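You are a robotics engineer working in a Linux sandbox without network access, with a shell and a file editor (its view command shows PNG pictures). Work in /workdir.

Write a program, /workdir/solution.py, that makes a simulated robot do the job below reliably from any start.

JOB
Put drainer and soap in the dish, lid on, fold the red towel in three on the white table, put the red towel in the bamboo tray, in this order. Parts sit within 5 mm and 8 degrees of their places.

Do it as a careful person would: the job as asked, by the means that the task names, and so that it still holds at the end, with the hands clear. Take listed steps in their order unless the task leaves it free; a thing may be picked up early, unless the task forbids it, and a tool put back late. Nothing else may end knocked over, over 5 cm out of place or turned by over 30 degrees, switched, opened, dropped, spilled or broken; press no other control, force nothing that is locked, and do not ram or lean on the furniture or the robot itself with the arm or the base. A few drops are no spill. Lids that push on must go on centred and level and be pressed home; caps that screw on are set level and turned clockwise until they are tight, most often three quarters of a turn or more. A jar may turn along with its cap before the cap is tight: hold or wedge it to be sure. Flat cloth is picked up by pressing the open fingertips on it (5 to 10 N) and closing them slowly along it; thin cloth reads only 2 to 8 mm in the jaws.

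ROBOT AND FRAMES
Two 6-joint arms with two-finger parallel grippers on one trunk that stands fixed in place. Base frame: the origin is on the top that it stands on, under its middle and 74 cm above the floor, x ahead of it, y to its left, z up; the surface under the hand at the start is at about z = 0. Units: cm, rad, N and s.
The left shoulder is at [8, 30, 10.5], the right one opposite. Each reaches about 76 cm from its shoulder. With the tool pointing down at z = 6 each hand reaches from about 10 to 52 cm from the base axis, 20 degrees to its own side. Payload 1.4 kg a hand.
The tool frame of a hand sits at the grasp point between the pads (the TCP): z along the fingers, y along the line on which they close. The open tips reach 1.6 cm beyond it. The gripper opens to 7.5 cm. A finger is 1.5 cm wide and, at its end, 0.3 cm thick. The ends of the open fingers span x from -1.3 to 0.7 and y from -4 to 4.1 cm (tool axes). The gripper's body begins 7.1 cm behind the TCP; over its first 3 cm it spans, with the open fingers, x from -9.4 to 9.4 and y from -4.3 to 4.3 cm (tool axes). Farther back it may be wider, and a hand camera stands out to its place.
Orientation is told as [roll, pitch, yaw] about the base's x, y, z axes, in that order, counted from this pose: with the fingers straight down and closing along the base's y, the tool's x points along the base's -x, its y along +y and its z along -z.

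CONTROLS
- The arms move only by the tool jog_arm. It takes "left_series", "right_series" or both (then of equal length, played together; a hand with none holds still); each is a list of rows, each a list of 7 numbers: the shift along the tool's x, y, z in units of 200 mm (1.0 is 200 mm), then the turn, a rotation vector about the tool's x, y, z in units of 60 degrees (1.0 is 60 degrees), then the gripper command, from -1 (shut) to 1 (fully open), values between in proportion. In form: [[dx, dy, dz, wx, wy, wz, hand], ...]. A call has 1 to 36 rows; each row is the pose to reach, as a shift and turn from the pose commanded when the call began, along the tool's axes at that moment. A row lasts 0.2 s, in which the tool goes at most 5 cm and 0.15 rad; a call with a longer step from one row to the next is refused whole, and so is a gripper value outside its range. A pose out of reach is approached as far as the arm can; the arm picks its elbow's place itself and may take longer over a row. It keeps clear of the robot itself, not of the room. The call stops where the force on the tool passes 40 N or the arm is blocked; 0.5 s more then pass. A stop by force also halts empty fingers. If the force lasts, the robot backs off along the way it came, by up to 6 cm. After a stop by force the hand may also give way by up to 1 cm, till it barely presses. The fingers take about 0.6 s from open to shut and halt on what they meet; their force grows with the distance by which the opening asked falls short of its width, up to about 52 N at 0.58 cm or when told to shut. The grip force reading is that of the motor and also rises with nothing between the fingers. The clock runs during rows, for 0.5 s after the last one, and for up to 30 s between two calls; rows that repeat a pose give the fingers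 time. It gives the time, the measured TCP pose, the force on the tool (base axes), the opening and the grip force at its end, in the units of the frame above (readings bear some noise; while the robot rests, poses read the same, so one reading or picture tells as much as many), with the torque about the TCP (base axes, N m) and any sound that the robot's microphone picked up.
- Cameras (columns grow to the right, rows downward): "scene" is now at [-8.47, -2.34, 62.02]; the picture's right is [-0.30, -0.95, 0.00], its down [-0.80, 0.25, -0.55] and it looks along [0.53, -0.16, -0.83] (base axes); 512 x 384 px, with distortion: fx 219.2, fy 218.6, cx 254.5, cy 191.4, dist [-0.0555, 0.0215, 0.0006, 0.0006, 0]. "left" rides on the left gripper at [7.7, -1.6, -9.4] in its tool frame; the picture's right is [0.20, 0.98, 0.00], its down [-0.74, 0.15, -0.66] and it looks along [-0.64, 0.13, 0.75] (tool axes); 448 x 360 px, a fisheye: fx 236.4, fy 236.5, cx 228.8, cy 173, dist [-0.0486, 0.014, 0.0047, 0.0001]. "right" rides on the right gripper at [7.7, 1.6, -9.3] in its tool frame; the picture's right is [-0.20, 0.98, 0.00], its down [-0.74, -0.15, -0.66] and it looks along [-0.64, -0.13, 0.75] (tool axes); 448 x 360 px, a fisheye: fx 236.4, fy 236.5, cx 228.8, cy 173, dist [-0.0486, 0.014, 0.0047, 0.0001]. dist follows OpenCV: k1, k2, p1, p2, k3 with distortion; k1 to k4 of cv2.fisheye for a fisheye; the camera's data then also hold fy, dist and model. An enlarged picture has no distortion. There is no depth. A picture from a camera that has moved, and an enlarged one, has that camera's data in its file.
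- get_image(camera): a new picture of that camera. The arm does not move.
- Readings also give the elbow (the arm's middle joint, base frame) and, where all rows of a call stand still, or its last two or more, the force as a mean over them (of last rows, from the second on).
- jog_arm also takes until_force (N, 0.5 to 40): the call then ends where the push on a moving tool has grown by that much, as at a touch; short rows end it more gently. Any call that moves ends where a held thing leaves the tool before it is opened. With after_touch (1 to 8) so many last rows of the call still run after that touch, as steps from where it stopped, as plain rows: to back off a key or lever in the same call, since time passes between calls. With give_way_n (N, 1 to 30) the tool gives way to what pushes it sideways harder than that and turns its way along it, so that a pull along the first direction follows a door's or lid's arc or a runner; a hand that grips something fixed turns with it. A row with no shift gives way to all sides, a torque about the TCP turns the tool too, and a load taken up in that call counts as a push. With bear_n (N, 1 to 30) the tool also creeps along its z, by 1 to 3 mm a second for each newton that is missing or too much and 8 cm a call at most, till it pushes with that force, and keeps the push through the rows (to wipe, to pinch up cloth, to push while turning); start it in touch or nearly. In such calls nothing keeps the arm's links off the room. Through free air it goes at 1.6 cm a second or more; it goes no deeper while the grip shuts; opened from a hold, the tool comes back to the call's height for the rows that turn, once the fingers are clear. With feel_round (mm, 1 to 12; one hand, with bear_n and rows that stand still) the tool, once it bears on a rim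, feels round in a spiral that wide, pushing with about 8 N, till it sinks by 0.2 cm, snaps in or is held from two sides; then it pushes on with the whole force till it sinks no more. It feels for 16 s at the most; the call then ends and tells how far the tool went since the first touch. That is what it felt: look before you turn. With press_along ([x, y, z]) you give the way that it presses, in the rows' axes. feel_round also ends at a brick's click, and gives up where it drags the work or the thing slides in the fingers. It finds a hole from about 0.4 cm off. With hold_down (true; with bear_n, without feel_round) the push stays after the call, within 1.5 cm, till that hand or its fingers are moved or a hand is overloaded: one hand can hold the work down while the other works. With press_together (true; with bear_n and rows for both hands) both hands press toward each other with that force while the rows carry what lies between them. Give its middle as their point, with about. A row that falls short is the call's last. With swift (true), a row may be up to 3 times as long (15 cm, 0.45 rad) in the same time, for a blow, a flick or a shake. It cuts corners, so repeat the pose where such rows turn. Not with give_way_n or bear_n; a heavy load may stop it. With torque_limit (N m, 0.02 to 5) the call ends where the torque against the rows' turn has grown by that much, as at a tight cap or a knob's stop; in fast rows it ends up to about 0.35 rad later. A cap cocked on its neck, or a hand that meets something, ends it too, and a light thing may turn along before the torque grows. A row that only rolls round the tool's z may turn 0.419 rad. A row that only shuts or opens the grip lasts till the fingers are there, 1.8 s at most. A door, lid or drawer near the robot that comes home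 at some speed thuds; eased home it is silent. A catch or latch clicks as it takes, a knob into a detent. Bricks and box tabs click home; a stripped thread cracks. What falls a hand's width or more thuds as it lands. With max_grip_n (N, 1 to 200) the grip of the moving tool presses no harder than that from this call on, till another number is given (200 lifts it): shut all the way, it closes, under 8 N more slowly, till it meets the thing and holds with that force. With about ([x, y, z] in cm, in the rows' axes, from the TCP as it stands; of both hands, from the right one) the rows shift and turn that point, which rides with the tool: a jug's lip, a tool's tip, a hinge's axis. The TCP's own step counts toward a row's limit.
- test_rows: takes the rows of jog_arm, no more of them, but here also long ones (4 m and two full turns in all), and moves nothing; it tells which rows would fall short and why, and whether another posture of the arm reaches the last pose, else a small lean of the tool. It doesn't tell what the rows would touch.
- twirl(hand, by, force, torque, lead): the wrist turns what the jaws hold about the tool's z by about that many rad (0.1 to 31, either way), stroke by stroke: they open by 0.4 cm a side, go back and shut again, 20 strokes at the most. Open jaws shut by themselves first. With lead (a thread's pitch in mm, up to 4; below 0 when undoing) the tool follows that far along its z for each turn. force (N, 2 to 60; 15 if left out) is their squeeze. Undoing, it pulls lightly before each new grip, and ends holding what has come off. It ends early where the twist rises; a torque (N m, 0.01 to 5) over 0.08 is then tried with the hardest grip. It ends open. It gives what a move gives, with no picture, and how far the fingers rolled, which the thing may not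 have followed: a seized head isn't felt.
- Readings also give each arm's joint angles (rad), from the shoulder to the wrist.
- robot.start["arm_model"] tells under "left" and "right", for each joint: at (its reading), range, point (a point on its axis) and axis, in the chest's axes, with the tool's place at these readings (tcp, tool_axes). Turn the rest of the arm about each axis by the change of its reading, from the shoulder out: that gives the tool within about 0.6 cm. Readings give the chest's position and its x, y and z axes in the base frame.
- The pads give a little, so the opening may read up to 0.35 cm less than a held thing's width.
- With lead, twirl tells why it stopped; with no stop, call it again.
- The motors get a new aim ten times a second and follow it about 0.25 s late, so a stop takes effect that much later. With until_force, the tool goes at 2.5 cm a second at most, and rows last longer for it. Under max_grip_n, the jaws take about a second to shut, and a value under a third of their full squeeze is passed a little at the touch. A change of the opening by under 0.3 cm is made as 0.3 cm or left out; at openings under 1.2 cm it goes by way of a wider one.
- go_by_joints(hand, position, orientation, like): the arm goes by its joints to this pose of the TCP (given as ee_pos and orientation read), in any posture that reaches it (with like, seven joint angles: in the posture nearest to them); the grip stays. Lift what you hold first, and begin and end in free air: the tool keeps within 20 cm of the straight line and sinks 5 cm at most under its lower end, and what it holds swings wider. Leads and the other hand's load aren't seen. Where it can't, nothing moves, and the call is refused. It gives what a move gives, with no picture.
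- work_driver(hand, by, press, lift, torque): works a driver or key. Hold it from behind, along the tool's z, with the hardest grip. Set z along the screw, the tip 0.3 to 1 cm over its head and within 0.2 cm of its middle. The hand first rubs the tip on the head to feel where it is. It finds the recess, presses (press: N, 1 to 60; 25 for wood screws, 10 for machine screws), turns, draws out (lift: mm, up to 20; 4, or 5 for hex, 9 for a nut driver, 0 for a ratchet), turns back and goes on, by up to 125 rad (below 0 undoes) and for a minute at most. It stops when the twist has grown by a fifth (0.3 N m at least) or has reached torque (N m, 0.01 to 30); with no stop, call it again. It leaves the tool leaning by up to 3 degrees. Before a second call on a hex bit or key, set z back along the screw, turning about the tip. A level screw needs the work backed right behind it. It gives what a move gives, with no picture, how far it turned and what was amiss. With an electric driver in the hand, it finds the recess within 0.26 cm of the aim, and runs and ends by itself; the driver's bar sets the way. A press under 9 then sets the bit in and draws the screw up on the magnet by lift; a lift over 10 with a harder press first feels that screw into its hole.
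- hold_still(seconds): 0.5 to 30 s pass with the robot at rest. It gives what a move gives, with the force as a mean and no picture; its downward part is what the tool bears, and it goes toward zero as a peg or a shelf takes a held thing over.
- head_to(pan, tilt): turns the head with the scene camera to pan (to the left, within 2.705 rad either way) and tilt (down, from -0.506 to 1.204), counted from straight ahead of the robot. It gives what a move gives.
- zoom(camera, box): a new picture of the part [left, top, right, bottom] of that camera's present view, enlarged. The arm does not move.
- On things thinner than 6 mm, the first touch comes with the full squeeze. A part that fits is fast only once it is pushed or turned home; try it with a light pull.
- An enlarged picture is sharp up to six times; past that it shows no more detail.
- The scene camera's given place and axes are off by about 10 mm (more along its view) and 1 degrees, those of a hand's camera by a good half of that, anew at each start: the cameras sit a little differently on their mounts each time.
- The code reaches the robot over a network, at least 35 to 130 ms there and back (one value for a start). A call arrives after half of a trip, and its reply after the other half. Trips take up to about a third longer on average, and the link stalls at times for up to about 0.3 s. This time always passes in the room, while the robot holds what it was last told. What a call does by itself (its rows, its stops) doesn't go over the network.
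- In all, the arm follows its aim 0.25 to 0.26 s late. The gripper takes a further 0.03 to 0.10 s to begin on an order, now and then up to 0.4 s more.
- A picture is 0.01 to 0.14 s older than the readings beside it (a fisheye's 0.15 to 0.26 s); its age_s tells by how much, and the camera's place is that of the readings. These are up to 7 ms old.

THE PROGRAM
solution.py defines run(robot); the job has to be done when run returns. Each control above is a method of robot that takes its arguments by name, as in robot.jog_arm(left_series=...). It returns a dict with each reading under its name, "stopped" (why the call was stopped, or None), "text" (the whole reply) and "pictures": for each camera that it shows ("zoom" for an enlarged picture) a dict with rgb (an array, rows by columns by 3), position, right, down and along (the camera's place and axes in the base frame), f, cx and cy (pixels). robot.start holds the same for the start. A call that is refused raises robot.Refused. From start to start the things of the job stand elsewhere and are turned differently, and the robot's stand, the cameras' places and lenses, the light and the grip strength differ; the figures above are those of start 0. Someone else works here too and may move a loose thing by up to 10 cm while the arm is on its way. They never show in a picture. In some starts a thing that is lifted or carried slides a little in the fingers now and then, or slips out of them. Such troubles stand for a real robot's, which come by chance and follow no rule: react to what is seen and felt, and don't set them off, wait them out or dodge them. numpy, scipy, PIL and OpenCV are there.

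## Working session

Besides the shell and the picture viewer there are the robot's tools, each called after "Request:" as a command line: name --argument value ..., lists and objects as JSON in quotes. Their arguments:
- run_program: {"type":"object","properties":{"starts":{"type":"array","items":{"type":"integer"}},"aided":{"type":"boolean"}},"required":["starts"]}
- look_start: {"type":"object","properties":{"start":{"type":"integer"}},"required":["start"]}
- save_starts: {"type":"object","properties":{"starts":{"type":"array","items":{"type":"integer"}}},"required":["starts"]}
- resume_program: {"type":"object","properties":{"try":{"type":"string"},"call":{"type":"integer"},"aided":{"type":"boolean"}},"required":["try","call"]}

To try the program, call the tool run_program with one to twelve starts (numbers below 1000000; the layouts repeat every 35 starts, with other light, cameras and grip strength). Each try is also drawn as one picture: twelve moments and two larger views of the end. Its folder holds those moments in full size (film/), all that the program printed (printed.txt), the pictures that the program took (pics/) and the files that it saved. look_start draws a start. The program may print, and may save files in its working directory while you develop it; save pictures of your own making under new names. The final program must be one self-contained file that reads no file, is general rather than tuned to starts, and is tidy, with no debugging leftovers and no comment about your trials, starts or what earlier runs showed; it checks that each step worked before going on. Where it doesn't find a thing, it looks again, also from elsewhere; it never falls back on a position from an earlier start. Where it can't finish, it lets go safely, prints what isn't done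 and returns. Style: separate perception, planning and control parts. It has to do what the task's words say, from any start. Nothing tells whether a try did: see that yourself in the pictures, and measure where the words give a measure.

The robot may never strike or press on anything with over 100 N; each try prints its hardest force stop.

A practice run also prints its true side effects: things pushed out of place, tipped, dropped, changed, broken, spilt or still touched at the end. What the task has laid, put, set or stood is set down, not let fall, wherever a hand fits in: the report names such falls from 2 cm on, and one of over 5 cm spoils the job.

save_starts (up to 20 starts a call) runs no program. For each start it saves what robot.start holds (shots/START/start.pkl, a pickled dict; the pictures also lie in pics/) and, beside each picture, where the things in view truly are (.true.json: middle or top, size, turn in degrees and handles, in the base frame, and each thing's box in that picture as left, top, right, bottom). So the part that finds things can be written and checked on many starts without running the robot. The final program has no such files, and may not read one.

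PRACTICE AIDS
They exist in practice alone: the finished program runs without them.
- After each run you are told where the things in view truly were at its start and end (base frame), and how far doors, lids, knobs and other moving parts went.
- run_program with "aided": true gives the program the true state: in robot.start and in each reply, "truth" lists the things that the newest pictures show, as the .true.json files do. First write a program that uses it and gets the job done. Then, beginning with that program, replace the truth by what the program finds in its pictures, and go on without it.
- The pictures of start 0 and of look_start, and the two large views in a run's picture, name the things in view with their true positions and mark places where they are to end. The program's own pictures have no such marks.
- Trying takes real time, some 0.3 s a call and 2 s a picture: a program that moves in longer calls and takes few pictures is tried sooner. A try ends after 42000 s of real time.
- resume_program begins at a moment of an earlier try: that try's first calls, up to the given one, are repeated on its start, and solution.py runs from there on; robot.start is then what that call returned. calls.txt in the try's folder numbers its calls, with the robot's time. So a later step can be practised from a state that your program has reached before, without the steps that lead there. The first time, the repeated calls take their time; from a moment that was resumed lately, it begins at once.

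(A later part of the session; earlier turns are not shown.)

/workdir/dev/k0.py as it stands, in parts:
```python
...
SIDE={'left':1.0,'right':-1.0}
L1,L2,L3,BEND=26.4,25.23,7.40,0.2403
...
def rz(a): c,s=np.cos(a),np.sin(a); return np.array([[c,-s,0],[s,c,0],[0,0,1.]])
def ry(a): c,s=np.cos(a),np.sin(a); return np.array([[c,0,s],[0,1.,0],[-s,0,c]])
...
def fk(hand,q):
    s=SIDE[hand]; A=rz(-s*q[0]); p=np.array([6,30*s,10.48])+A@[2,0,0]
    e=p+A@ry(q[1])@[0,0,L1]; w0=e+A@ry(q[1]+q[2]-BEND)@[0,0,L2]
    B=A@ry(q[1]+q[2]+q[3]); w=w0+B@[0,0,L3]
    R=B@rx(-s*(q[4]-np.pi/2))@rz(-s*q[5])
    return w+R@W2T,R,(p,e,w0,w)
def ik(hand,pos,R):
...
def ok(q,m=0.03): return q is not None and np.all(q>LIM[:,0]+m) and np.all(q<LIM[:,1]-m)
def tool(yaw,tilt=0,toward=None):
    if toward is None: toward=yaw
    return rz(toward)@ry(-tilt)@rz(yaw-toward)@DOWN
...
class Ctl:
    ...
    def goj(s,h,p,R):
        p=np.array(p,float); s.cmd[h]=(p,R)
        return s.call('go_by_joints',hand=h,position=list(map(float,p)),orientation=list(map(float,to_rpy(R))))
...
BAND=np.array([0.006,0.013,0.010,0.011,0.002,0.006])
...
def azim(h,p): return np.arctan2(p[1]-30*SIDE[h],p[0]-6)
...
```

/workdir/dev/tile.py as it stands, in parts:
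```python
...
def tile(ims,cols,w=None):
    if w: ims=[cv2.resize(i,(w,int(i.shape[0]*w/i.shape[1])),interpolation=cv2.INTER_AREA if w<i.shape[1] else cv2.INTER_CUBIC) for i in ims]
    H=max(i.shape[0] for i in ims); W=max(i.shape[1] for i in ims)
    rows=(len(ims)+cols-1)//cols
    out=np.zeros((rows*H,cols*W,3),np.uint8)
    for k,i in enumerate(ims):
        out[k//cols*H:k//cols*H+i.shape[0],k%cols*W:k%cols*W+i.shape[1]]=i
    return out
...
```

```bash
cd /workdir; cut -c1-220 runs/009_start22/printed.txt
```

```text
variant 0
2 start t 1.2 real 3 ([[49.1, 10.4, 0.3], [33.4, 8.9, 0.4], [17.2, -0.2, 3.1], [43.8, -9.5, 0.3]], 0.32, 6.1)
right pinch [42.4 -7.4] yaw 1.79 tilt 0.00
left pinch [19.6  0.6] yaw -1.26 tilt 0.00
4 near t 6.3 right pos [42.34 -7.45  4.45] err [-0.02 -0.    0.72] [ 0.6 -0.3 -0.2] F [6.0, 4.5, 2.1] w 4.5 0.2 
4 near t 6.3 left pos [19.48  0.52  4.42] err [ 0.08 -0.09  0.56] [-0.7  0.1  0.5] F [1.6, -1.4, 2.1] w 4.5 0.0 
[]
5 shut t 7.9 right pos [42.39 -7.49  3.65] err [ 0.03 -0.04 -0.08] [ 0.6 -0.3 -0.2] F [-0.4, -0.4, 1.2] w 0.0 35.7 
5 shut t 7.9 left pos [19.43  0.56  3.48] err [ 0.03 -0.05 -0.38] [-0.7  0.   0.3] F [2.1, -1.9, 2.4] w 0.0 32.7 
6 lift t 8.8 right pos [42.17 -7.66  7.33] err [-0.22 -0.17  0.18] [-0.   0.6 -0.2] F [-3.6, -3.1, -2.9] w 0.0 34.7 
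7 lift t 8.8 left pos [19.4  0.6  7.1] err [-0.03  0.04  0.12] [0.6 0.7 0.2] F [-0.1, 1.9, -2.8] w 0.0 32.3 
8 pinched t 8.8 real 34 ([[49.1, 10.4, 0.3], [33.4, 8.9, 0.4], [17.1, -0.1, 2.5], [43.8, -9.5, 0.3]], 0.32, 6.1)
10 hang t 12.9 real 43 ([[49.1, 10.4, 0.3], [33.4, 8.9, 0.4], [17.1, -0.1, 2.5], [43.8, -9.5, 0.3]], 0.32, 6.1)
10  t 12.9 left pos [56.08 15.62 49.77] err [-0.42 -0.38  0.77] [ 0.2 -0.6 -0.9] F [5.8, -1.8, 6.5] w 0.0 32.0 
10  t 12.9 right pos [55.55 -9.7  49.77] err [-0.95  0.3   0.77] [-0.1 -0.6  1. ] F [-6.7, -2.3, -6.7] w 0.0 35.7 
11  t 16.2 left pos [20.06 15.84 12.05] err [10.06 -0.16  9.85] [-13.6 -14.9   6.3] F [2.9, -0.2, 1.8] w 0.0 32.9 
11  t 16.2 right pos [18.71 -9.5  10.65] err [8.71 0.5  8.45] [ 13.7 -14.2  -5. ] F [2.0, -0.1, 2.4] w 0.0 35.2 
11 laid t 16.2 real 49 ([[49.1, 10.4, 0.3], [33.4, 8.9, 0.4], [17.1, -0.1, 2.5], [43.8, -9.5, 0.3]], 0.32, 6.1)
17 flat t 20.6 real 60 ([[49.1, 10.4, 0.3], [33.4, 8.9, 0.4], [17.1, -0.1, 2.5], [43.8, -9.5, 0.3]], 0.32, 6.1)
17 before fold t 20.6 real 60 ([[49.1, 10.4, 0.3], [33.4, 8.9, 0.4], [17.1, -0.1, 2.5], [43.8, -9.5, 0.3]], 0.32, 6.1)
left pinch [46.7  9. ] yaw -0.64 tilt 0.05
right pinch [34.   7.8] yaw -0.64 tilt 0.00
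19 near t 24.8 left pos [46.87 21.1  23.78] err [ 0.33 12.25 21.  ] [-16.1 -18.3  18. ] F [6.2, 0.9, 5.5] w 4.5 0.1 
19 near t 24.8 right pos [39.05 -5.83 21.55] err [  5.05 -14.15  18.28] [  5.8 -20.9   2.1] F [-0.2, 0.0, 2.2] w 4.5 0.1 
[]
20 shut t 26.6 left pos [47.46 20.92 22.26] err [ 0.92 12.07 19.48] [-15.8 -17.7  18. ] F [8.0, -1.0, 6.5] w 0.0 35.2 
20 shut t 26.6 right pos [39.43 -5.7  20.26] err [  5.43 -14.02  16.99] [  5.6 -20.8   1.8] F [-2.3, -1.8, -0.8] w 0.0 36.7 
21 lift t 27.5 left pos [46.45 21.33 25.06] err [-1.01  0.41 -0.7 ] [-16.2 -19.   17.9] F [-2.7, 0.5, -2.7] w 0.0 35.0 
22 lift t 27.5 right pos [37.91 -6.17 24.62] err [-1.52 -0.47  0.86] [  5.9 -21.3   2.1] F [-4.9, -4.6, -7.0] w 0.0 36.6 
23 pinched t 27.5 real 75 ([[49.1, 10.4, 0.3], [33.4, 8.9, 0.4], [17.1, -0.1, 2.5], [43.8, -9.5, 0.3]], 0.32, 6.1)
24 folded t 29.8 real 81 ([[49.1, 10.4, 0.3], [33.4, 8.9, 0.4], [17.1, -0.1, 2.5], [43.8, -9.5, 0.3]], 0.32, 6.1)
24  t 29.8 left pos [41.64  2.34 14.24] err [16.2  21.75 11.84] [-0.3 -0.  -0.4] F [-3.6, 2.9, -2.9] w 0.0 35.0 
24  t 29.8 right pos [30.74  2.85  9.14] err [7.74 9.72 6.74] [ 0.1  0.2 -0.1] F [4.8, 6.0, 0.7] w 0.0 37.0 
30 released t 35.4 real 93 ([[49.1, 10.4, 0.3], [33.4, 8.9, 0.4], [17.1, -0.1, 2.5], [43.8, -9.5, 0.3]], 0.32, 6.1)
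30 before fold t 35.4 real 93 ([[49.1, 10.4, 0.3], [33.4, 8.9, 0.4], [17.1, -0.1, 2.5], [43.8, -9.5, 0.3]], 0.32, 6.1)
left pinch [19.4  0.6] yaw -0.64 tilt 0.00
right pinch [43.3 -7.8] yaw -0.64 tilt 0.00
32 near t 38.2 left pos [37.55 21.76 17.93] err [18.34 21.07 14.97] [ -6.7 -12.6  11.7] F [9.5, -0.6, 4.5] w 4.5 0.0 
32 near t 38.2 right pos [41.23 -7.56 16.07] err [-2.13  0.41 13.25] [ -2.4 -17.9  13.4] F [0.2, 0.0, 3.0] w 4.5 0.1 
[]
33 shut t 39.8 left pos [37.71 21.66 17.07] err [18.5  20.97 14.11] [ -6.5 -12.6  11.6] F [6.3, -1.2, 4.4] w 0.0 39.4 
33 shut t 39.8 right pos [41.45 -7.63 15.23] err [-1.91  0.34 12.41] [ -2.1 -17.4  13.1] F [3.2, 2.9, 3.0] w 0.0 36.8 
34 lift t 40.9 left pos [36.67 22.05 21.72] err [-1.04  0.39  1.15] [ -6.7 -13.1  11.6] F [-3.7, 0.5, -4.0] w 0.0 39.2 
35 lift t 40.9 right pos [40.36 -7.68 19.63] err [-1.09 -0.05  0.9 ] [ -1.9 -17.7  13.3] F [-7.5, -5.8, -7.1] w 0.0 36.4 
36 pinched t 40.9 real 106 ([[49.1, 10.4, 0.3], [33.4, 8.9, 0.4], [17.1, -0.1, 2.5], [43.8, -9.5, 0.3]], 0.32, 6.1)
37 folded t 44.8 real 111 ([[49.1, 10.4, 0.3], [33.4, 8.9, 0.4], [17.1, -0.1, 2.5], [43.8, -9.5, 0.3]], 0.32, 6.1)
37  t 44.8 left pos [39.81 27.55  3.28] err [0.34 0.11 0.48] [ 0.5 -1.2  0.2] F [0.7, -0.4, 2.6] w 0.0 38.9 
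37  t 44.8 right pos [54.43  6.68  4.17] err [ 0.14 -0.25  1.37] [ 0.7 -0.8  0.2] F [-0.4, -0.9, 2.3] w 0.0 36.6 
43 released t 50.8 real 124 ([[49.1, 10.4, 0.3], [33.4, 8.9, 0.4], [17.1, -0.1, 2.5], [43.8, -9.5, 0.3]], 0.32, 6.1)
```

```bash
cd /workdir
python3 - <<'E'
import pickle
seen=set()
for s in (22,57,162):
  st,log=pickle.load(open(f'runs/009_start{s}/log.pkl','rb'))
  for n,name,kw,r,cmd in log:
    if 'left_width' in r:
        L=[l for l in r['text'].split('\n') if not l.startswith(('left_','right_','chest','head','time')) and 'joints allow' not in l]
        if L and (s==22 or n>30): print(s,n,r['stopped'],L,r['left_ee_pos'],r['left_joint angles'],r['right_ee_pos'],r['right_joint angles'])
E
```

```text
22 11 None ["left hand out of reach, approached as far as the arm can: row 13 (row 13: the arm would meet the robot's body; short by 1.9 cm and 0.035 rad)"] [20.06, 15.84, 12.05] [0.829, -0.75, 0.0, 2.402, 0.841, 1.597, -0.08] [18.71, -9.5, 10.65] [1.114, -0.536, 0.0, 2.37, 0.689, 1.749, 0.134]
22 18 None ['left hand out of reach, approached as far as the arm can: row 12 (row 12: joint 4 at its end (1 is at the shoulder); short by 2.4 cm and 0.052 rad)'] [45.49, 22.4, 28.77] [0.131, 0.419, 0.0, 0.661, 1.518, 1.395, -0.131] [37.46, -6.97, 25.95] [0.571, 0.269, 0.0, 1.004, 1.45, 1.665, 1.152]
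22 21 None ['left hand out of reach, approached as far as the arm can: row 2 (row 2: joint 4 at its end (1 is at the shoulder); short by 1.8 cm and 0.0 rad)'] [46.45, 21.33, 25.06] [0.161, 0.496, 0.0, 0.688, 1.513, 1.407, -0.138] [37.91, -6.17, 24.62] [0.585, 0.323, 0.0, 0.977, 1.464, 1.677, 1.169]
22 24 None ['left hand out of reach, approached as far as the arm can: row 8 (row 8: the arm would meet the other arm; short by 4.1 cm and 0.0 rad)'] [41.64, 2.34, 14.24] [0.649, 0.429, 0.0, 1.258, 0.986, 1.62, 0.297] [30.74, 2.85, 9.14] [0.908, 0.262, 0.0, 1.684, 0.878, 1.784, 1.477]
22 29 None ['left hand out of reach, approached as far as the arm can: row 12 (row 12: joint 4 at its end (1 is at the shoulder); short by 3.3 cm and 0.017 rad)'] [40.74, 37.63, 29.93] [-0.271, 0.234, 0.0, 0.859, 1.524, 1.37, -0.319] [31.26, -16.05, 25.37] [0.571, -0.112, 0.0, 1.435, 1.365, 1.848, 0.67]
22 31 None ['right hand out of reach, approached as far as the arm can: row 4 (row 4: joint 4 at its end (1 is at the shoulder); short by 3.6 cm and 0.105 rad)'] [36.65, 22.17, 23.83] [0.257, 0.178, 0.0, 1.152, 1.527, 1.536, -0.176] [39.33, -7.28, 21.03] [0.583, 0.459, 0.0, 0.899, 1.517, 1.745, 0.951]
57 31 None ['stops so far: 1'] [20.54, 1.71, 8.88] [1.047, 0.319, 0.0, 1.593, 1.211, 1.585, 0.414] [44.15, -7.51, 8.54] [0.447, 0.761, 0.0, 0.932, 1.41, 1.576, 1.084]
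57 32 None ['stops so far: 1'] [20.18, 1.69, 3.46] [1.056, 0.372, 0.0, 1.745, 1.025, 1.581, 0.415] [43.93, -7.04, 3.21] [0.457, 0.806, 0.0, 1.065, 1.272, 1.574, 1.098]
57 33 None ['stops so far: 1'] [20.15, 1.66, 2.14] [1.056, 0.384, 0.0, 1.782, 0.97, 1.581, 0.417] [43.95, -6.96, 1.94] [0.459, 0.81, 0.0, 1.108, 1.222, 1.574, 1.098]
57 34 None ['stops so far: 1'] [20.18, 1.78, 5.14] [1.054, 0.372, 0.0, 1.679, 1.112, 1.581, 0.415] [43.67, -7.09, 4.85] [0.459, 0.813, 0.0, 0.99, 1.36, 1.574, 1.098]
57 37 None ['stops so far: 1'] [38.8, 26.35, 3.26] [0.182, 0.412, 0.0, 1.698, 1.025, 1.592, -0.466] [54.04, 6.13, 4.09] [0.569, 1.175, 0.0, 0.414, 1.105, 1.543, 1.215]
57 38 None ['stops so far: 1'] [38.7, 26.23, 3.16] [0.18, 0.415, 0.0, 1.698, 1.028, 1.583, -0.466] [54.03, 6.14, 4.06] [0.569, 1.175, 0.0, 0.414, 1.105, 1.543, 1.216]
57 41 None ['stops so far: 1'] [38.63, 26.32, 8.77] [0.178, 0.389, 0.0, 1.51, 1.26, 1.583, -0.468] [53.63, 5.77, 9.34] [0.564, 0.969, 0.0, 0.637, 0.998, 1.532, 1.216]
57 42 None ['stops so far: 1'] [24.39, 32.25, 22.18] [-0.169, -0.618, 0.0, 1.911, 1.253, 1.475, -0.159] [24.43, -32.16, 21.96] [-0.176, -0.627, 0.0, 1.927, 1.239, 1.471, -0.131]
162 31 None ['left hand out of reach, approached as far as the arm can: row 1 (row 1: the arm would meet the other arm; short by 1.7 cm and 0.035 rad)', 'right hand out of reach, approached as far as the arm can: row 1 (row 1: the arm would meet the other arm; short by 2.1 cm and 0.087 rad)', 'stops so far: 1'] [31.21, -10.69, 18.06] [1.021, 0.689, 0.0, 0.674, 1.497, 1.84, 1.452] [27.03, -3.66, 11.45] [1.002, 0.016, 0.0, 1.88, 0.827, 1.681, -0.396]
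162 32 None ['stops so far: 1'] [32.98, -11.07, 13.89] [0.99, 0.642, 0.0, 0.932, 1.26, 1.829, 1.419] [28.58, -2.38, 6.94] [0.979, 0.119, 0.0, 1.948, 0.658, 1.662, -0.419]
162 33 None ['stops so far: 1'] [33.23, -11.17, 13.3] [0.986, 0.639, 0.0, 0.963, 1.227, 1.824, 1.417] [28.87, -2.09, 6.07] [0.976, 0.145, 0.0, 1.953, 0.63, 1.662, -0.419]
162 34 None ['stops so far: 1'] [31.91, -10.61, 17.61] [1.002, 0.641, 0.0, 0.784, 1.403, 1.826, 1.433] [27.49, -3.6, 9.5] [0.984, 0.054, 0.0, 1.909, 0.778, 1.662, -0.415]
162 37 stopped in row 1 (left hand): the arm was blocked (arm near the other arm); the commanded pose is now the measured one ['left hand out of reach, approached as far as the arm can: row 1 (row 1: the arm would meet the other arm; short by 3.7 cm and 0.0 rad)', 'right hand out of reach, approached as far as the arm can: row 1 (row 1: the arm would meet the other arm; short by 3.3 cm and 0.0 rad)', 'stops so far: 2', 'stopped in row 1 (left hand): the arm was blocked (arm near the other arm); the commanded pose is now the measured one'] [31.95, -10.59, 17.6] [1.002, 0.641, 0.0, 0.785, 1.401, 1.824, 1.433] [27.52, -3.61, 9.46] [0.983, 0.056, 0.0, 1.909, 0.778, 1.66, -0.417]
162 38 None ['stops so far: 2'] [31.95, -10.58, 17.62] [1.0, 0.641, 0.0, 0.785, 1.401, 1.824, 1.433] [27.54, -3.62, 9.46] [0.983, 0.056, 0.0, 1.909, 0.778, 1.66, -0.417]
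162 41 None ['right hand out of reach, approached as far as the arm can: row 1 (row 1: the arm would meet the other arm; short by 1.8 cm and 0.0 rad)', 'stops so far: 2'] [31.97, -10.71, 19.09] [1.002, 0.625, 0.0, 0.757, 1.407, 1.827, 1.433] [27.46, -3.7, 9.63] [0.983, 0.056, 0.0, 1.902, 0.794, 1.66, -0.417]
162 42 None ['left hand out of reach, approached as far as the arm can: row 1 (row 1: the arm would meet the other arm; short by 2.3 cm and 0.035 rad)', 'right hand out of reach, approached as far as the arm can: row 1 (row 1: the arm would meet the other arm; short by 0.8 cm and 0.035 rad)', 'stops so far: 2'] [31.8, -10.18, 19.31] [1.0, 0.593, 0.0, 0.801, 1.395, 1.826, 1.431] [27.39, -4.14, 10.17] [0.976, 0.024, 0.0, 1.916, 0.792, 1.665, -0.391]
```

```bash
cd /workdir; cat > dev/exp/e5.py <<'E'
def run(robot):
    c=Ctl(robot); rng=np.random.default_rng(int(os.getcwd().split('start')[-1])); out=[]
    for h in SIDE: c.goj(h,*fk(h,[0,0.1,1.25,1.2,np.pi/2,0])[:2])
    def sample(h,dual):
        while True:
            p=np.array([rng.uniform(12,50),SIDE[h]*rng.uniform(-8,18),rng.uniform(1,14) if rng.random()<.7 else rng.uniform(10,50)]) if dual else np.array([rng.uniform(3,28),SIDE[h]*rng.uniform(-20,50),rng.uniform(1,20)])
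            q=ik(h,p,tool(rng.uniform(-np.pi,np.pi),abs(rng.normal(0,0.45))+max(0,p[2]-12)*0.035,azim(h,p)+rng.normal(0,0.9)))
            if ok(q,0.06) and q[2]>0.45: return q
    for i in range(450):
        dual=i%2; hs=list(SIDE) if dual else [['left','right'][i//2%2]]
        Q={}; a={}
        for h in hs:
            q0=ik(h,*c.cmd[h]); Q[h]=[q0+(sample_q-q0)*t for sample_q in [sample(h,dual)] for t in np.linspace(0,1,25)[1:]**0.7]
            p0,R0=c.cmd[h]
            a[h+'_series']=[[*map(float,R0.T@(p-p0)/20),*map(float,Rot.from_matrix(R0.T@R).as_rotvec()/(np.pi/3)),1.] for p,R,_ in (fk(h,q) for q in Q[h])]
        try: out.append((Q,robot.test_rows(**a)['text']))
        except robot.Refused as e: out.append((Q,'REF '+str(e)))
    pickle.dump(out,open('col.pkl','wb'))
E
cat dev/k0.py dev/exp/e5.py > solution.py
```

```text
(no output)
```

Request:
run_program --starts '[22,23,25,32]'

```text
start 22: the program ran to its end; ended at 28 s after 452 calls; force stops 0; side effects: none; picture: runs/010_start22/film.png
truly, at the start (base frame, cm): teal soap dish middle [40.7, -32.2, 0.7], turned 68.0 degrees; slatted soap drainer middle [54.8, -23.7, 0.7], turned -55.0 degrees; purple soap bar middle [40.3, -18.0, 1.0], turned 157.0 degrees; teal china lid middle [19.0, -24.3, 3.2], turned 99.0 degrees; red towel middle [36.9, 2.7, 1.9], its own corners [[49.1, 10.4, 0.3], [33.4, 8.9, 0.4], [17.2, -0.2, 3.1], [43.8, -9.5, 0.3]], 32% lying open; white table top [31.4, 6.0, 0.0], turned 81.0 degrees; bamboo tray inside top [47.0, 38.8, 0.6], turned 67.0 degrees; bamboo tray middle [47.0, 38.8, 1.4], turned 67.0 degrees
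truly, at the end (base frame, cm): teal soap dish middle [40.7, -32.2, 0.7], turned 68.0 degrees; slatted soap drainer middle [54.8, -23.7, 0.7], turned -55.0 degrees; purple soap bar middle [40.3, -18.0, 1.0], turned 157.0 degrees; teal china lid middle [19.0, -24.3, 3.2], turned 99.0 degrees; red towel middle [36.9, 2.7, 1.9], its own corners [[49.1, 10.4, 0.3], [33.4, 8.9, 0.4], [17.2, -0.2, 3.1], [43.8, -9.5, 0.3]], 32% lying open; white table top [31.4, 6.0, 0.0], turned 81.0 degrees; bamboo tray inside top [47.0, 38.8, 0.6], turned 67.0 degrees; bamboo tray middle [47.0, 38.8, 1.4], turned 67.0 degrees

start 23: the program ran to its end; ended at 33 s after 452 calls; force stops 0; side effects: none; picture: runs/010_start23/film.png
truly, at the start (base frame, cm): teal soap dish middle [36.0, -46.4, 0.7], turned -13.0 degrees; slatted soap drainer middle [46.2, -26.5, 0.7], turned 51.0 degrees; purple soap bar middle [25.2, -23.8, 1.0], turned 13.0 degrees; teal china lid middle [18.4, -41.6, 3.2], turned 88.0 degrees; red towel middle [29.5, -4.9, 2.0], its own corners [[42.0, 2.5, 0.9], [26.1, 1.1, 0.3], [10.3, -6.3, 2.5], [37.0, -16.3, 0.3]], 29% lying open; white table top [23.5, -1.0, 0.0], turned 84.0 degrees; bamboo tray inside top [39.5, 37.2, 0.6], turned 102.0 degrees; bamboo tray middle [39.5, 37.2, 1.4], turned 102.0 degrees; succulent middle [-10.9, -58.7, 5.3], turned 84.0 degrees
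truly, at the end (base frame, cm): teal soap dish middle [36.0, -46.4, 0.7], turned -13.0 degrees; slatted soap drainer middle [46.2, -26.5, 0.7], turned 51.0 degrees; purple soap bar middle [25.2, -23.8, 1.0], turned 13.0 degrees; teal china lid middle [18.4, -41.6, 3.2], turned 88.0 degrees; red towel middle [29.5, -4.9, 2.0], its own corners [[42.0, 2.5, 0.9], [26.1, 1.1, 0.3], [10.3, -6.3, 2.5], [37.0, -16.3, 0.3]], 29% lying open; white table top [23.5, -1.0, 0.0], turned 84.0 degrees; bamboo tray inside top [39.5, 37.2, 0.6], turned 102.0 degrees; bamboo tray middle [39.5, 37.2, 1.4], turned 102.0 degrees

start 25: the program ran to its end; ended at 21 s after 452 calls; force stops 0; side effects: none; picture: runs/010_start25/film.png
truly, at the start (base frame, cm): teal soap dish middle [40.1, -33.0, 0.7], turned -32.0 degrees; slatted soap drainer middle [50.9, -3.3, 0.7], turned -68.0 degrees; purple soap bar middle [40.4, -15.5, 1.0], turned -3.0 degrees; teal china lid middle [23.5, -23.4, 3.2], turned -118.0 degrees; red towel middle [36.5, 8.3, 1.9], its own corners [[47.4, 16.9, 0.3], [32.1, 13.7, 0.3], [26.8, 10.2, 3.6], [44.5, -2.5, 0.3]], 28% lying open; white table top [26.9, 9.5, 0.0], turned 84.0 degrees; bamboo tray inside top [39.4, 36.4, 0.6], turned 84.0 degrees; bamboo tray middle [39.4, 36.4, 1.4], turned 84.0 degrees
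truly, at the end (base frame, cm): teal soap dish middle [40.1, -33.0, 0.7], turned -32.0 degrees; slatted soap drainer middle [50.9, -3.3, 0.7], turned -68.0 degrees; purple soap bar middle [40.4, -15.5, 1.0], turned -3.0 degrees; teal china lid middle [23.5, -23.4, 3.2], turned -118.0 degrees; red towel middle [36.5, 8.3, 1.9], its own corners [[47.4, 16.9, 0.3], [32.1, 13.7, 0.3], [26.8, 10.2, 3.6], [44.5, -2.5, 0.3]], 28% lying open; white table top [26.9, 9.5, 0.0], turned 84.0 degrees; bamboo tray inside top [39.4, 36.4, 0.6], turned 84.0 degrees; bamboo tray middle [39.4, 36.4, 1.4], turned 84.0 degrees

start 32: the program ran to its end; ended at 61 s after 452 calls; force stops 0; side effects: none; picture: runs/010_start32/film.png
truly, at the start (base frame, cm): teal soap dish middle [35.9, -27.7, 0.7], turned 5.0 degrees; slatted soap drainer middle [54.3, -23.5, 0.7], turned -164.0 degrees; purple soap bar middle [35.5, -14.2, 1.0], turned 21.0 degrees; teal china lid middle [21.1, -15.3, 3.2], turned 82.0 degrees; red towel middle [36.9, 5.1, 2.0], its own corners [[48.7, 13.6, 0.8], [32.7, 10.6, 0.3], [26.0, 6.1, 3.2], [45.4, -5.1, 0.3]], 28% lying open; white table top [28.6, 7.4, 0.0], turned 85.0 degrees; bamboo tray inside top [37.4, 39.3, 0.6], turned 86.0 degrees; bamboo tray middle [37.4, 39.3, 1.4], turned 86.0 degrees
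truly, at the end (base frame, cm): teal soap dish middle [35.9, -27.7, 0.7], turned 5.0 degrees; slatted soap drainer middle [54.3, -23.5, 0.7], turned -164.0 degrees; purple soap bar middle [35.5, -14.2, 1.0], turned 21.0 degrees; teal china lid middle [21.1, -15.3, 3.2], turned 82.0 degrees; red towel middle [36.9, 5.1, 2.0], its own corners [[48.7, 13.6, 0.8], [32.7, 10.6, 0.3], [26.0, 6.1, 3.2], [45.4, -5.1, 0.3]], 28% lying open; white table top [28.6, 7.4, 0.0], turned 85.0 degrees; bamboo tray inside top [37.4, 39.3, 0.6], turned 86.0 degrees; bamboo tray middle [37.4, 39.3, 1.4], turned 86.0 degrees
```

```bash
cd /workdir; python3 - <<'E'
import pickle,glob,re,collections
D=[x for f in glob.glob('runs/010_*/col.pkl') for x in pickle.load(open(f,'rb'))]
c=collections.Counter(re.sub(r'[-\d.]+','#',re.sub(r'(rows? [\d, to-]+ )','ROWS ',t))[:230] for q,t in D)
for k,v in c.most_common(14): print(v,repr(k))
print([t for q,t in D if 'body' in t][:3])
E
```

```text
1370 'every row is in reach'
137 'left hand would fall short: ROWS (row #: the arm would meet the other arm; short by # cm and # rad; another posture of the arm reaches the last pose)\nright hand would fall short: ROWS (row #: the arm would meet the other arm; shor'
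61 "right hand would fall short: ROWS (row #: the arm would meet the robot's body; short by # cm and # rad; no clear posture reaches the last pose from here; it does with the tool turned by [#, #, #] rad about the base axes)"
47 "right hand would fall short: ROWS (row #: the arm would meet the robot's body; short by # cm and # rad; no clear posture reaches the last pose from here)"
47 "left hand would fall short: ROWS (row #: the arm would meet the robot's body; short by # cm and # rad; no clear posture reaches the last pose from here; it does with the tool turned by [#, #, #] rad about the base axes)"
45 "left hand would fall short: ROWS (row #: the arm would meet the robot's body; short by # cm and # rad; no clear posture reaches the last pose from here)"
36 'right hand would fall short: ROWS (row #: the arm would meet the other arm; short by # cm and # rad; another posture of the arm reaches the last pose)'
24 'left hand would fall short: ROWS (row #: the arm would meet the other arm; short by # cm and # rad; another posture of the arm reaches the last pose)'
9 'left hand would fall short: ROWS (row #: joint # at its end (# is at the shoulder); short by # cm and # rad; another posture of the arm reaches the last pose)'
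9 'right hand would fall short: ROWS (row #: joint # at its end (# is at the shoulder); short by # cm and # rad; another posture of the arm reaches the last pose)'
3 "left hand would fall short: ROWS (row #: the arm would meet the robot's body; short by # cm and # rad; another posture of the arm reaches the last pose)"
3 "right hand would fall short: ROWS (row #: the arm would meet the robot's body; short by # cm and # rad; another posture of the arm reaches the last pose)"
2 'right hand would fall short: ROWS (row #: the arm would meet the other arm; short by # cm and # rad; no clear posture reaches the last pose from here; it does with the tool turned by [#, #, #] rad about the base axes)'
1 'left hand would fall short: ROWS (row #: the arm would meet the other arm; short by # cm and # rad; no clear posture reaches the last pose from here)'
["left hand would fall short: row 24 (row 24: the arm would meet the robot's body; short by 1.0 cm and 0.087 rad; no clear posture reaches the last pose from here)", "right hand would fall short: row 19, 20, 21, 22, 23, 24 (row 19: the arm would meet the robot's body; short by 0.4 cm and 0.035 rad; no clear posture reaches the last pose from here)", "right hand would fall short: row 23, 24 (row 23: the arm would meet the robot's body; short by 1.3 cm and 5.55 rad; no clear posture reaches the last pose from here; it does with the tool turned by [-0.07, 0.244, 0.087] rad about the base axes)"]
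```

```bash
cd /workdir; cat > dev/t3.py <<'E'
exec(open('/workdir/dev/k0.py').read())
import glob,re
from scipy.optimize import minimize, differential_evolution
D=[x for f in glob.glob('runs/010_*/col.pkl') for x in pickle.load(open(f,'rb'))]
def balls(h,q):
    p,R,(s,e,w0,w)=fk(h,q)
    L=lambda a,b,n:[a+(b-a)*t for t in np.linspace(0,1,n)]
    T=lambda *v:p+R@np.array(v,float)
    fdir=(w0-e); knee=e+rz(-SIDE[h]*q[0])@ry(q[1]+q[2]-np.pi/2)@[0,0,6]
    G=[L(s,e,7),L(knee,w0,7),L(w0,w,3),L(w,T(-4.4,0,-11),3),[T(x,y,-8.6) for x in(-7.5,-4.4,-1.3) for y in(-2.5,2.5)],[T(7.7,-1.6*SIDE[h],-9.4)],[T(x,y,z) for x,z in((0,0),(-2,-3.5)) for y in(-3.5,3.5)],[T(3.5,-0.8*SIDE[h],-10.5)]]
    return np.array([x for g in G for x in g]),np.array([i for i,g in enumerate(G) for x in g])
names='upper fore wrist hand body cam fing boom'.split()
S=[];Y=[];S2=[];Y2=[]
for Q,t in D:
    if 'joint' in t: continue
    m=[int(x) for x in re.findall(r'\(row (\d+):',t)]; k=min(m)-1 if m else None
    rows=[(23,0)] if k is None else [(k,1)]+([(k-1,0)] if k>0 else [])
    for i,y in rows:
        B={h:balls(h,Q[h][i]) for h in Q}
        if len(Q)==2:
            if y and 'other arm' not in t: continue
            (a,g),(b,_)=B['left'],B['right']; d=np.linalg.norm(a[:,None]-b[None],axis=2)
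            S2.append([[d[g==u][:,g==v].min() for v in range(8)] for u in range(8)]);Y2.append(y)
        else:
            h=list(Q)[0]; a,g=B[h]
            pole=np.hypot(a[:,0],a[:,1]); own=np.linalg.norm(a-np.c_[np.full(len(a),6),np.full(len(a),30*SIDE[h]),np.clip(a[:,2],0,10.5)],axis=1)
            up=np.linalg.norm(a[:,None]-a[g==0][None],axis=2).min(1)
            oth=np.linalg.norm(a-np.c_[np.full(len(a),6),np.full(len(a),-30*SIDE[h]),np.clip(a[:,2],0,10.5)],axis=1)
            S.append([[x[g==u].min() for u in range(8)] for x in (pole,np.minimum(own,oth),up)]);Y.append(y)
S=np.array(S);Y=np.array(Y);S2=np.array(S2);Y2=np.array(Y2)
S[:,1:,:2]=99
def gaps(x):
    r=x[:8]; return (S-r[None,None]-x[8:11][None,:,None]).reshape(len(S),-1),(S2-r[None,:,None]-r[None,None]).reshape(len(S2),-1)
def loss(x):
    a,b=gaps(x); g=np.r_[a.min(1),b.min(1)]; y=np.r_[Y,Y2]
    return np.logaddexp(0,np.where(y,g,-g)/0.7).sum()+0.3*((x-x0)**2).sum()
x0=np.array([5,5,5,5,4,4,3,3,4,5,4.]); x=minimize(loss,x0,method='Powell').x
print(dict(zip(names+['pole','base','up'],x.round(2))))
for G,y in zip(gaps(x),(Y,Y2)):
    g=G.min(1); print('hit gap pct',np.percentile(g[y==1],[5,25,50,75,90,95,99]).round(1),'free',np.percentile(g[y==0],[0.5,2,5,10,20]).round(1),y.sum())
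    import collections; print(collections.Counter((int(i//8),names[i%8]) for i in G.argmin(1)[y==1]).most_common(8))
E
python3 dev/t3.py
```

```text
{'upper': np.float64(7.98), 'fore': np.float64(2.16), 'wrist': np.float64(6.2), 'hand': np.float64(3.01), 'body': np.float64(2.68), 'cam': np.float64(0.44), 'fing': np.float64(0.47), 'boom': np.float64(0.18), 'pole': np.float64(0.28), 'base': np.float64(7.69), 'up': np.float64(4.21)}
hit gap pct [-2.4 -0.7 -0.1  0.6  1.7  2.5  3.5] free [-3.2 -1.5 -0.5  0.3  1.2] 188
[((1, 'cam'), 52), ((1, 'body'), 50), ((0, 'wrist'), 31), ((1, 'fing'), 29), ((0, 'body'), 11), ((2, 'cam'), 6), ((1, 'wrist'), 4), ((0, 'cam'), 3)]
hit gap pct [-2.8 -1.1 -0.2  1.2  3.1  3.9  4.9] free [-5.9 -2.5 -1.3  0.2  1.5] 198
[((4, 'body'), 50), ((4, 'wrist'), 38), ((2, 'body'), 30), ((2, 'wrist'), 23), ((6, 'body'), 11), ((5, 'wrist'), 7), ((6, 'wrist'), 7), ((2, 'fing'), 6)]
```

```bash
cd /workdir; cat > dev/t3.py <<'E'
exec(open('/workdir/dev/k0.py').read())
import glob,re
D=[x for f in glob.glob('runs/010_*/col.pkl') for x in pickle.load(open(f,'rb'))]
def frames(h,q):
    p,R,(s,e,w0,w)=fk(h,q); A=rz(-SIDE[h]*q[0]); M=np.diag([1,SIDE[h],1.])
    return np.array([[6,30*SIDE[h],0],s,e,w0,p]),np.array([A@M,A@ry(q[1])@M,A@ry(q[1]+q[2]-BEND)@M,A@ry(q[1]+q[2]+q[3])@M,R@M])
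SP=np.array([[0,0,0,2,6],[0,0,0,6,6],[0,2,0,10.5,6],[0,0,7,0,3],[0,0,-7,0,3],[1,0,0,7,4.5],[1,0,0,14,4],[1,0,0,21,4.5],[1,0,0,26.4,5],[2,-3,0,7,4],[2,-2,0,14,4],[2,-1,0,21,4],[3,0,0,0,4.5],[3,0,0,7,4.5],[3,-4,0,7,4.5],[4,-4.4,0,-14,4],
 [4,-6.5,2,-9,3.5],[4,-6.5,-2,-9,3.5],[4,-2,2,-9,3.5],[4,-2,-2,-9,3.5],[4,7.7,-1.6,-9.4,2.5],[4,0,3.5,0,1.5],[4,0,-3.5,0,1.5],[4,-2,4,-4.5,2],[4,-2,-4,-4.5,2]],float)
K=SP[:,0].astype(int); P=SP[:,1:4].copy(); r=SP[:,4].copy(); pole=np.array([3.,5.]); n=len(K)
F=[];Y=[];DU=[]
for Q,t in D:
    if 'joint' in t: continue
    m=[int(x) for x in re.findall(r'\(row (\d+):',t)]; k=min(m)-1 if m else None
    for i,y in ([(23,0)] if k is None else [(k,1)]+([(k-1,0)] if k>0 else [])):
        F.append([frames(h,Q[h][i] if h in Q else np.array([0,0.1,1.25,1.2,np.pi/2,0])) for h in SIDE]); Y.append(y); DU.append(len(Q))
O=np.array([[f[0] for f in x] for x in F])[:,:,K].reshape(len(F),-1,3); RR=np.array([[f[1] for f in x] for x in F])[:,:,K].reshape(len(F),-1,3,3); Y=np.array(Y); DU=np.array(DU)
pairs=[(i,n+j) for i in range(n) for j in range(n) if K[i]>1 or K[j]>1]+[(o+i,o+j) for o in(0,n) for i in range(n) for j in range(n) if K[i]<=1 and K[j]>=3 and not(K[i]==1 and P[i,2]>18)]
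I,J=np.array(pairs).T; mov=np.where(np.tile(K,2)>=2)[0]
th=np.r_[P.ravel(),r,3.]; th0=th.copy(); m1=m2=0
for it in range(500):
    P=th[:3*n].reshape(n,3); r=th[3*n:4*n]; r2=np.tile(r,2)
    X=O+np.einsum('nkab,kb->nka',RR,np.tile(P,(2,1)))
    if it%25==0:
        g=np.linalg.norm(X[:,I]-X[:,J],axis=2)-r2[I]-r2[J]; top=np.argsort(g,1)[:,:12]
    N=np.arange(len(X)); d=X[N[:,None],I[top]]-X[N[:,None],J[top]]; g=np.linalg.norm(d,axis=2)-r2[I[top]]-r2[J[top]]; k=g.argmin(1); gp=g[N,k]; i=I[top[N,k]]; j=J[top[N,k]]; u=d[N,k]; u/=np.linalg.norm(u,axis=1)[:,None]
    g2=np.hypot(X[:,mov,0],X[:,mov,1])-r2[mov]-th[-1]; k2=mov[g2.argmin(1)]; gq=g2.min(1); isp=gq<gp
    gap=np.minimum(gp,gq); T=0.5; w=(Y-1/(1+np.exp(np.clip(gap/T,-30,30))))/T
    up=X[N,k2]*[1,1,0]; up/=np.linalg.norm(up,axis=1)[:,None]; i=np.where(isp,k2,i); u=np.where(isp[:,None],up,u)
    gP=np.zeros((n,3)); gr=np.zeros(n)
    np.add.at(gP,i%n,w[:,None]*np.einsum('nab,na->nb',RR[N,i],u)); np.add.at(gr,i%n,-w)
    w2=w*~isp; np.add.at(gP,j%n,-w2[:,None]*np.einsum('nab,na->nb',RR[N,j],u)); np.add.at(gr,j%n,-w2)
    G=np.r_[gP.ravel(),gr,-(w*isp).sum()]+1.0*(th-th0)
    m1=.9*m1+.1*G; m2=.99*m2+.01*G*G; th-=0.03*m1/(np.sqrt(m2)+1e-6)*(1-it/520)
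print(np.c_[K,P,r].round(1).tolist(),th[-1])
for du in(1,2): print('hit',np.percentile(gap[(Y==1)&(DU==du)],[25,50,75,90,95,99]).round(1),'free',np.percentile(gap[(Y==0)&(DU==du)],[0.5,2,5,10,20]).round(1))
E
python3 dev/t3.py
```

```text
[[0.0, -0.0, 0.0, 2.0, 6.0], [0.0, -0.1, 0.0, 6.0, 5.9], [0.0, 1.9, 0.0, 9.1, 5.9], [0.0, 0.0, 7.0, 0.0, 3.0], [0.0, 1.3, -7.7, 1.1, 4.7], [1.0, -0.0, 0.1, 5.5, 4.8], [1.0, -0.3, 0.3, 14.0, 3.6], [1.0, 0.1, 0.1, 21.0, 4.4], [1.0, -0.0, 0.0, 26.4, 5.0], [2.0, -3.0, -1.5, 6.0, 4.3], [2.0, -2.1, 1.1, 12.6, 2.2], [2.0, -1.8, 0.8, 22.0, 1.2], [3.0, -0.6, -2.2, -0.4, 2.9], [3.0, -0.6, -1.8, 5.6, 2.0], [3.0, -7.4, -0.1, 7.2, 3.1], [4.0, -4.4, -0.8, -14.3, 2.0], [4.0, -8.7, 5.5, -7.1, 1.2], [4.0, -9.1, -4.9, -7.9, 1.5], [4.0, -0.6, 3.3, -8.3, 1.7], [4.0, -2.3, -0.1, -8.8, 1.0], [4.0, 8.3, -1.9, -11.0, 1.3], [4.0, -1.2, 3.4, 1.6, 1.1], [4.0, -0.4, -3.2, 2.0, 0.8], [4.0, -0.7, 5.0, -5.3, 1.1], [4.0, -1.6, -5.9, -5.4, 0.9]] 0.6378097588080555
hit [-0.8 -0.3  0.2  1.1  1.6  2.9] free [-1.7 -0.5 -0.1  0.3  1. ]
hit [-1.  -0.3  0.2  0.9  1.5  2.5] free [-1.1 -0.7 -0.1  0.2  0.8]
```

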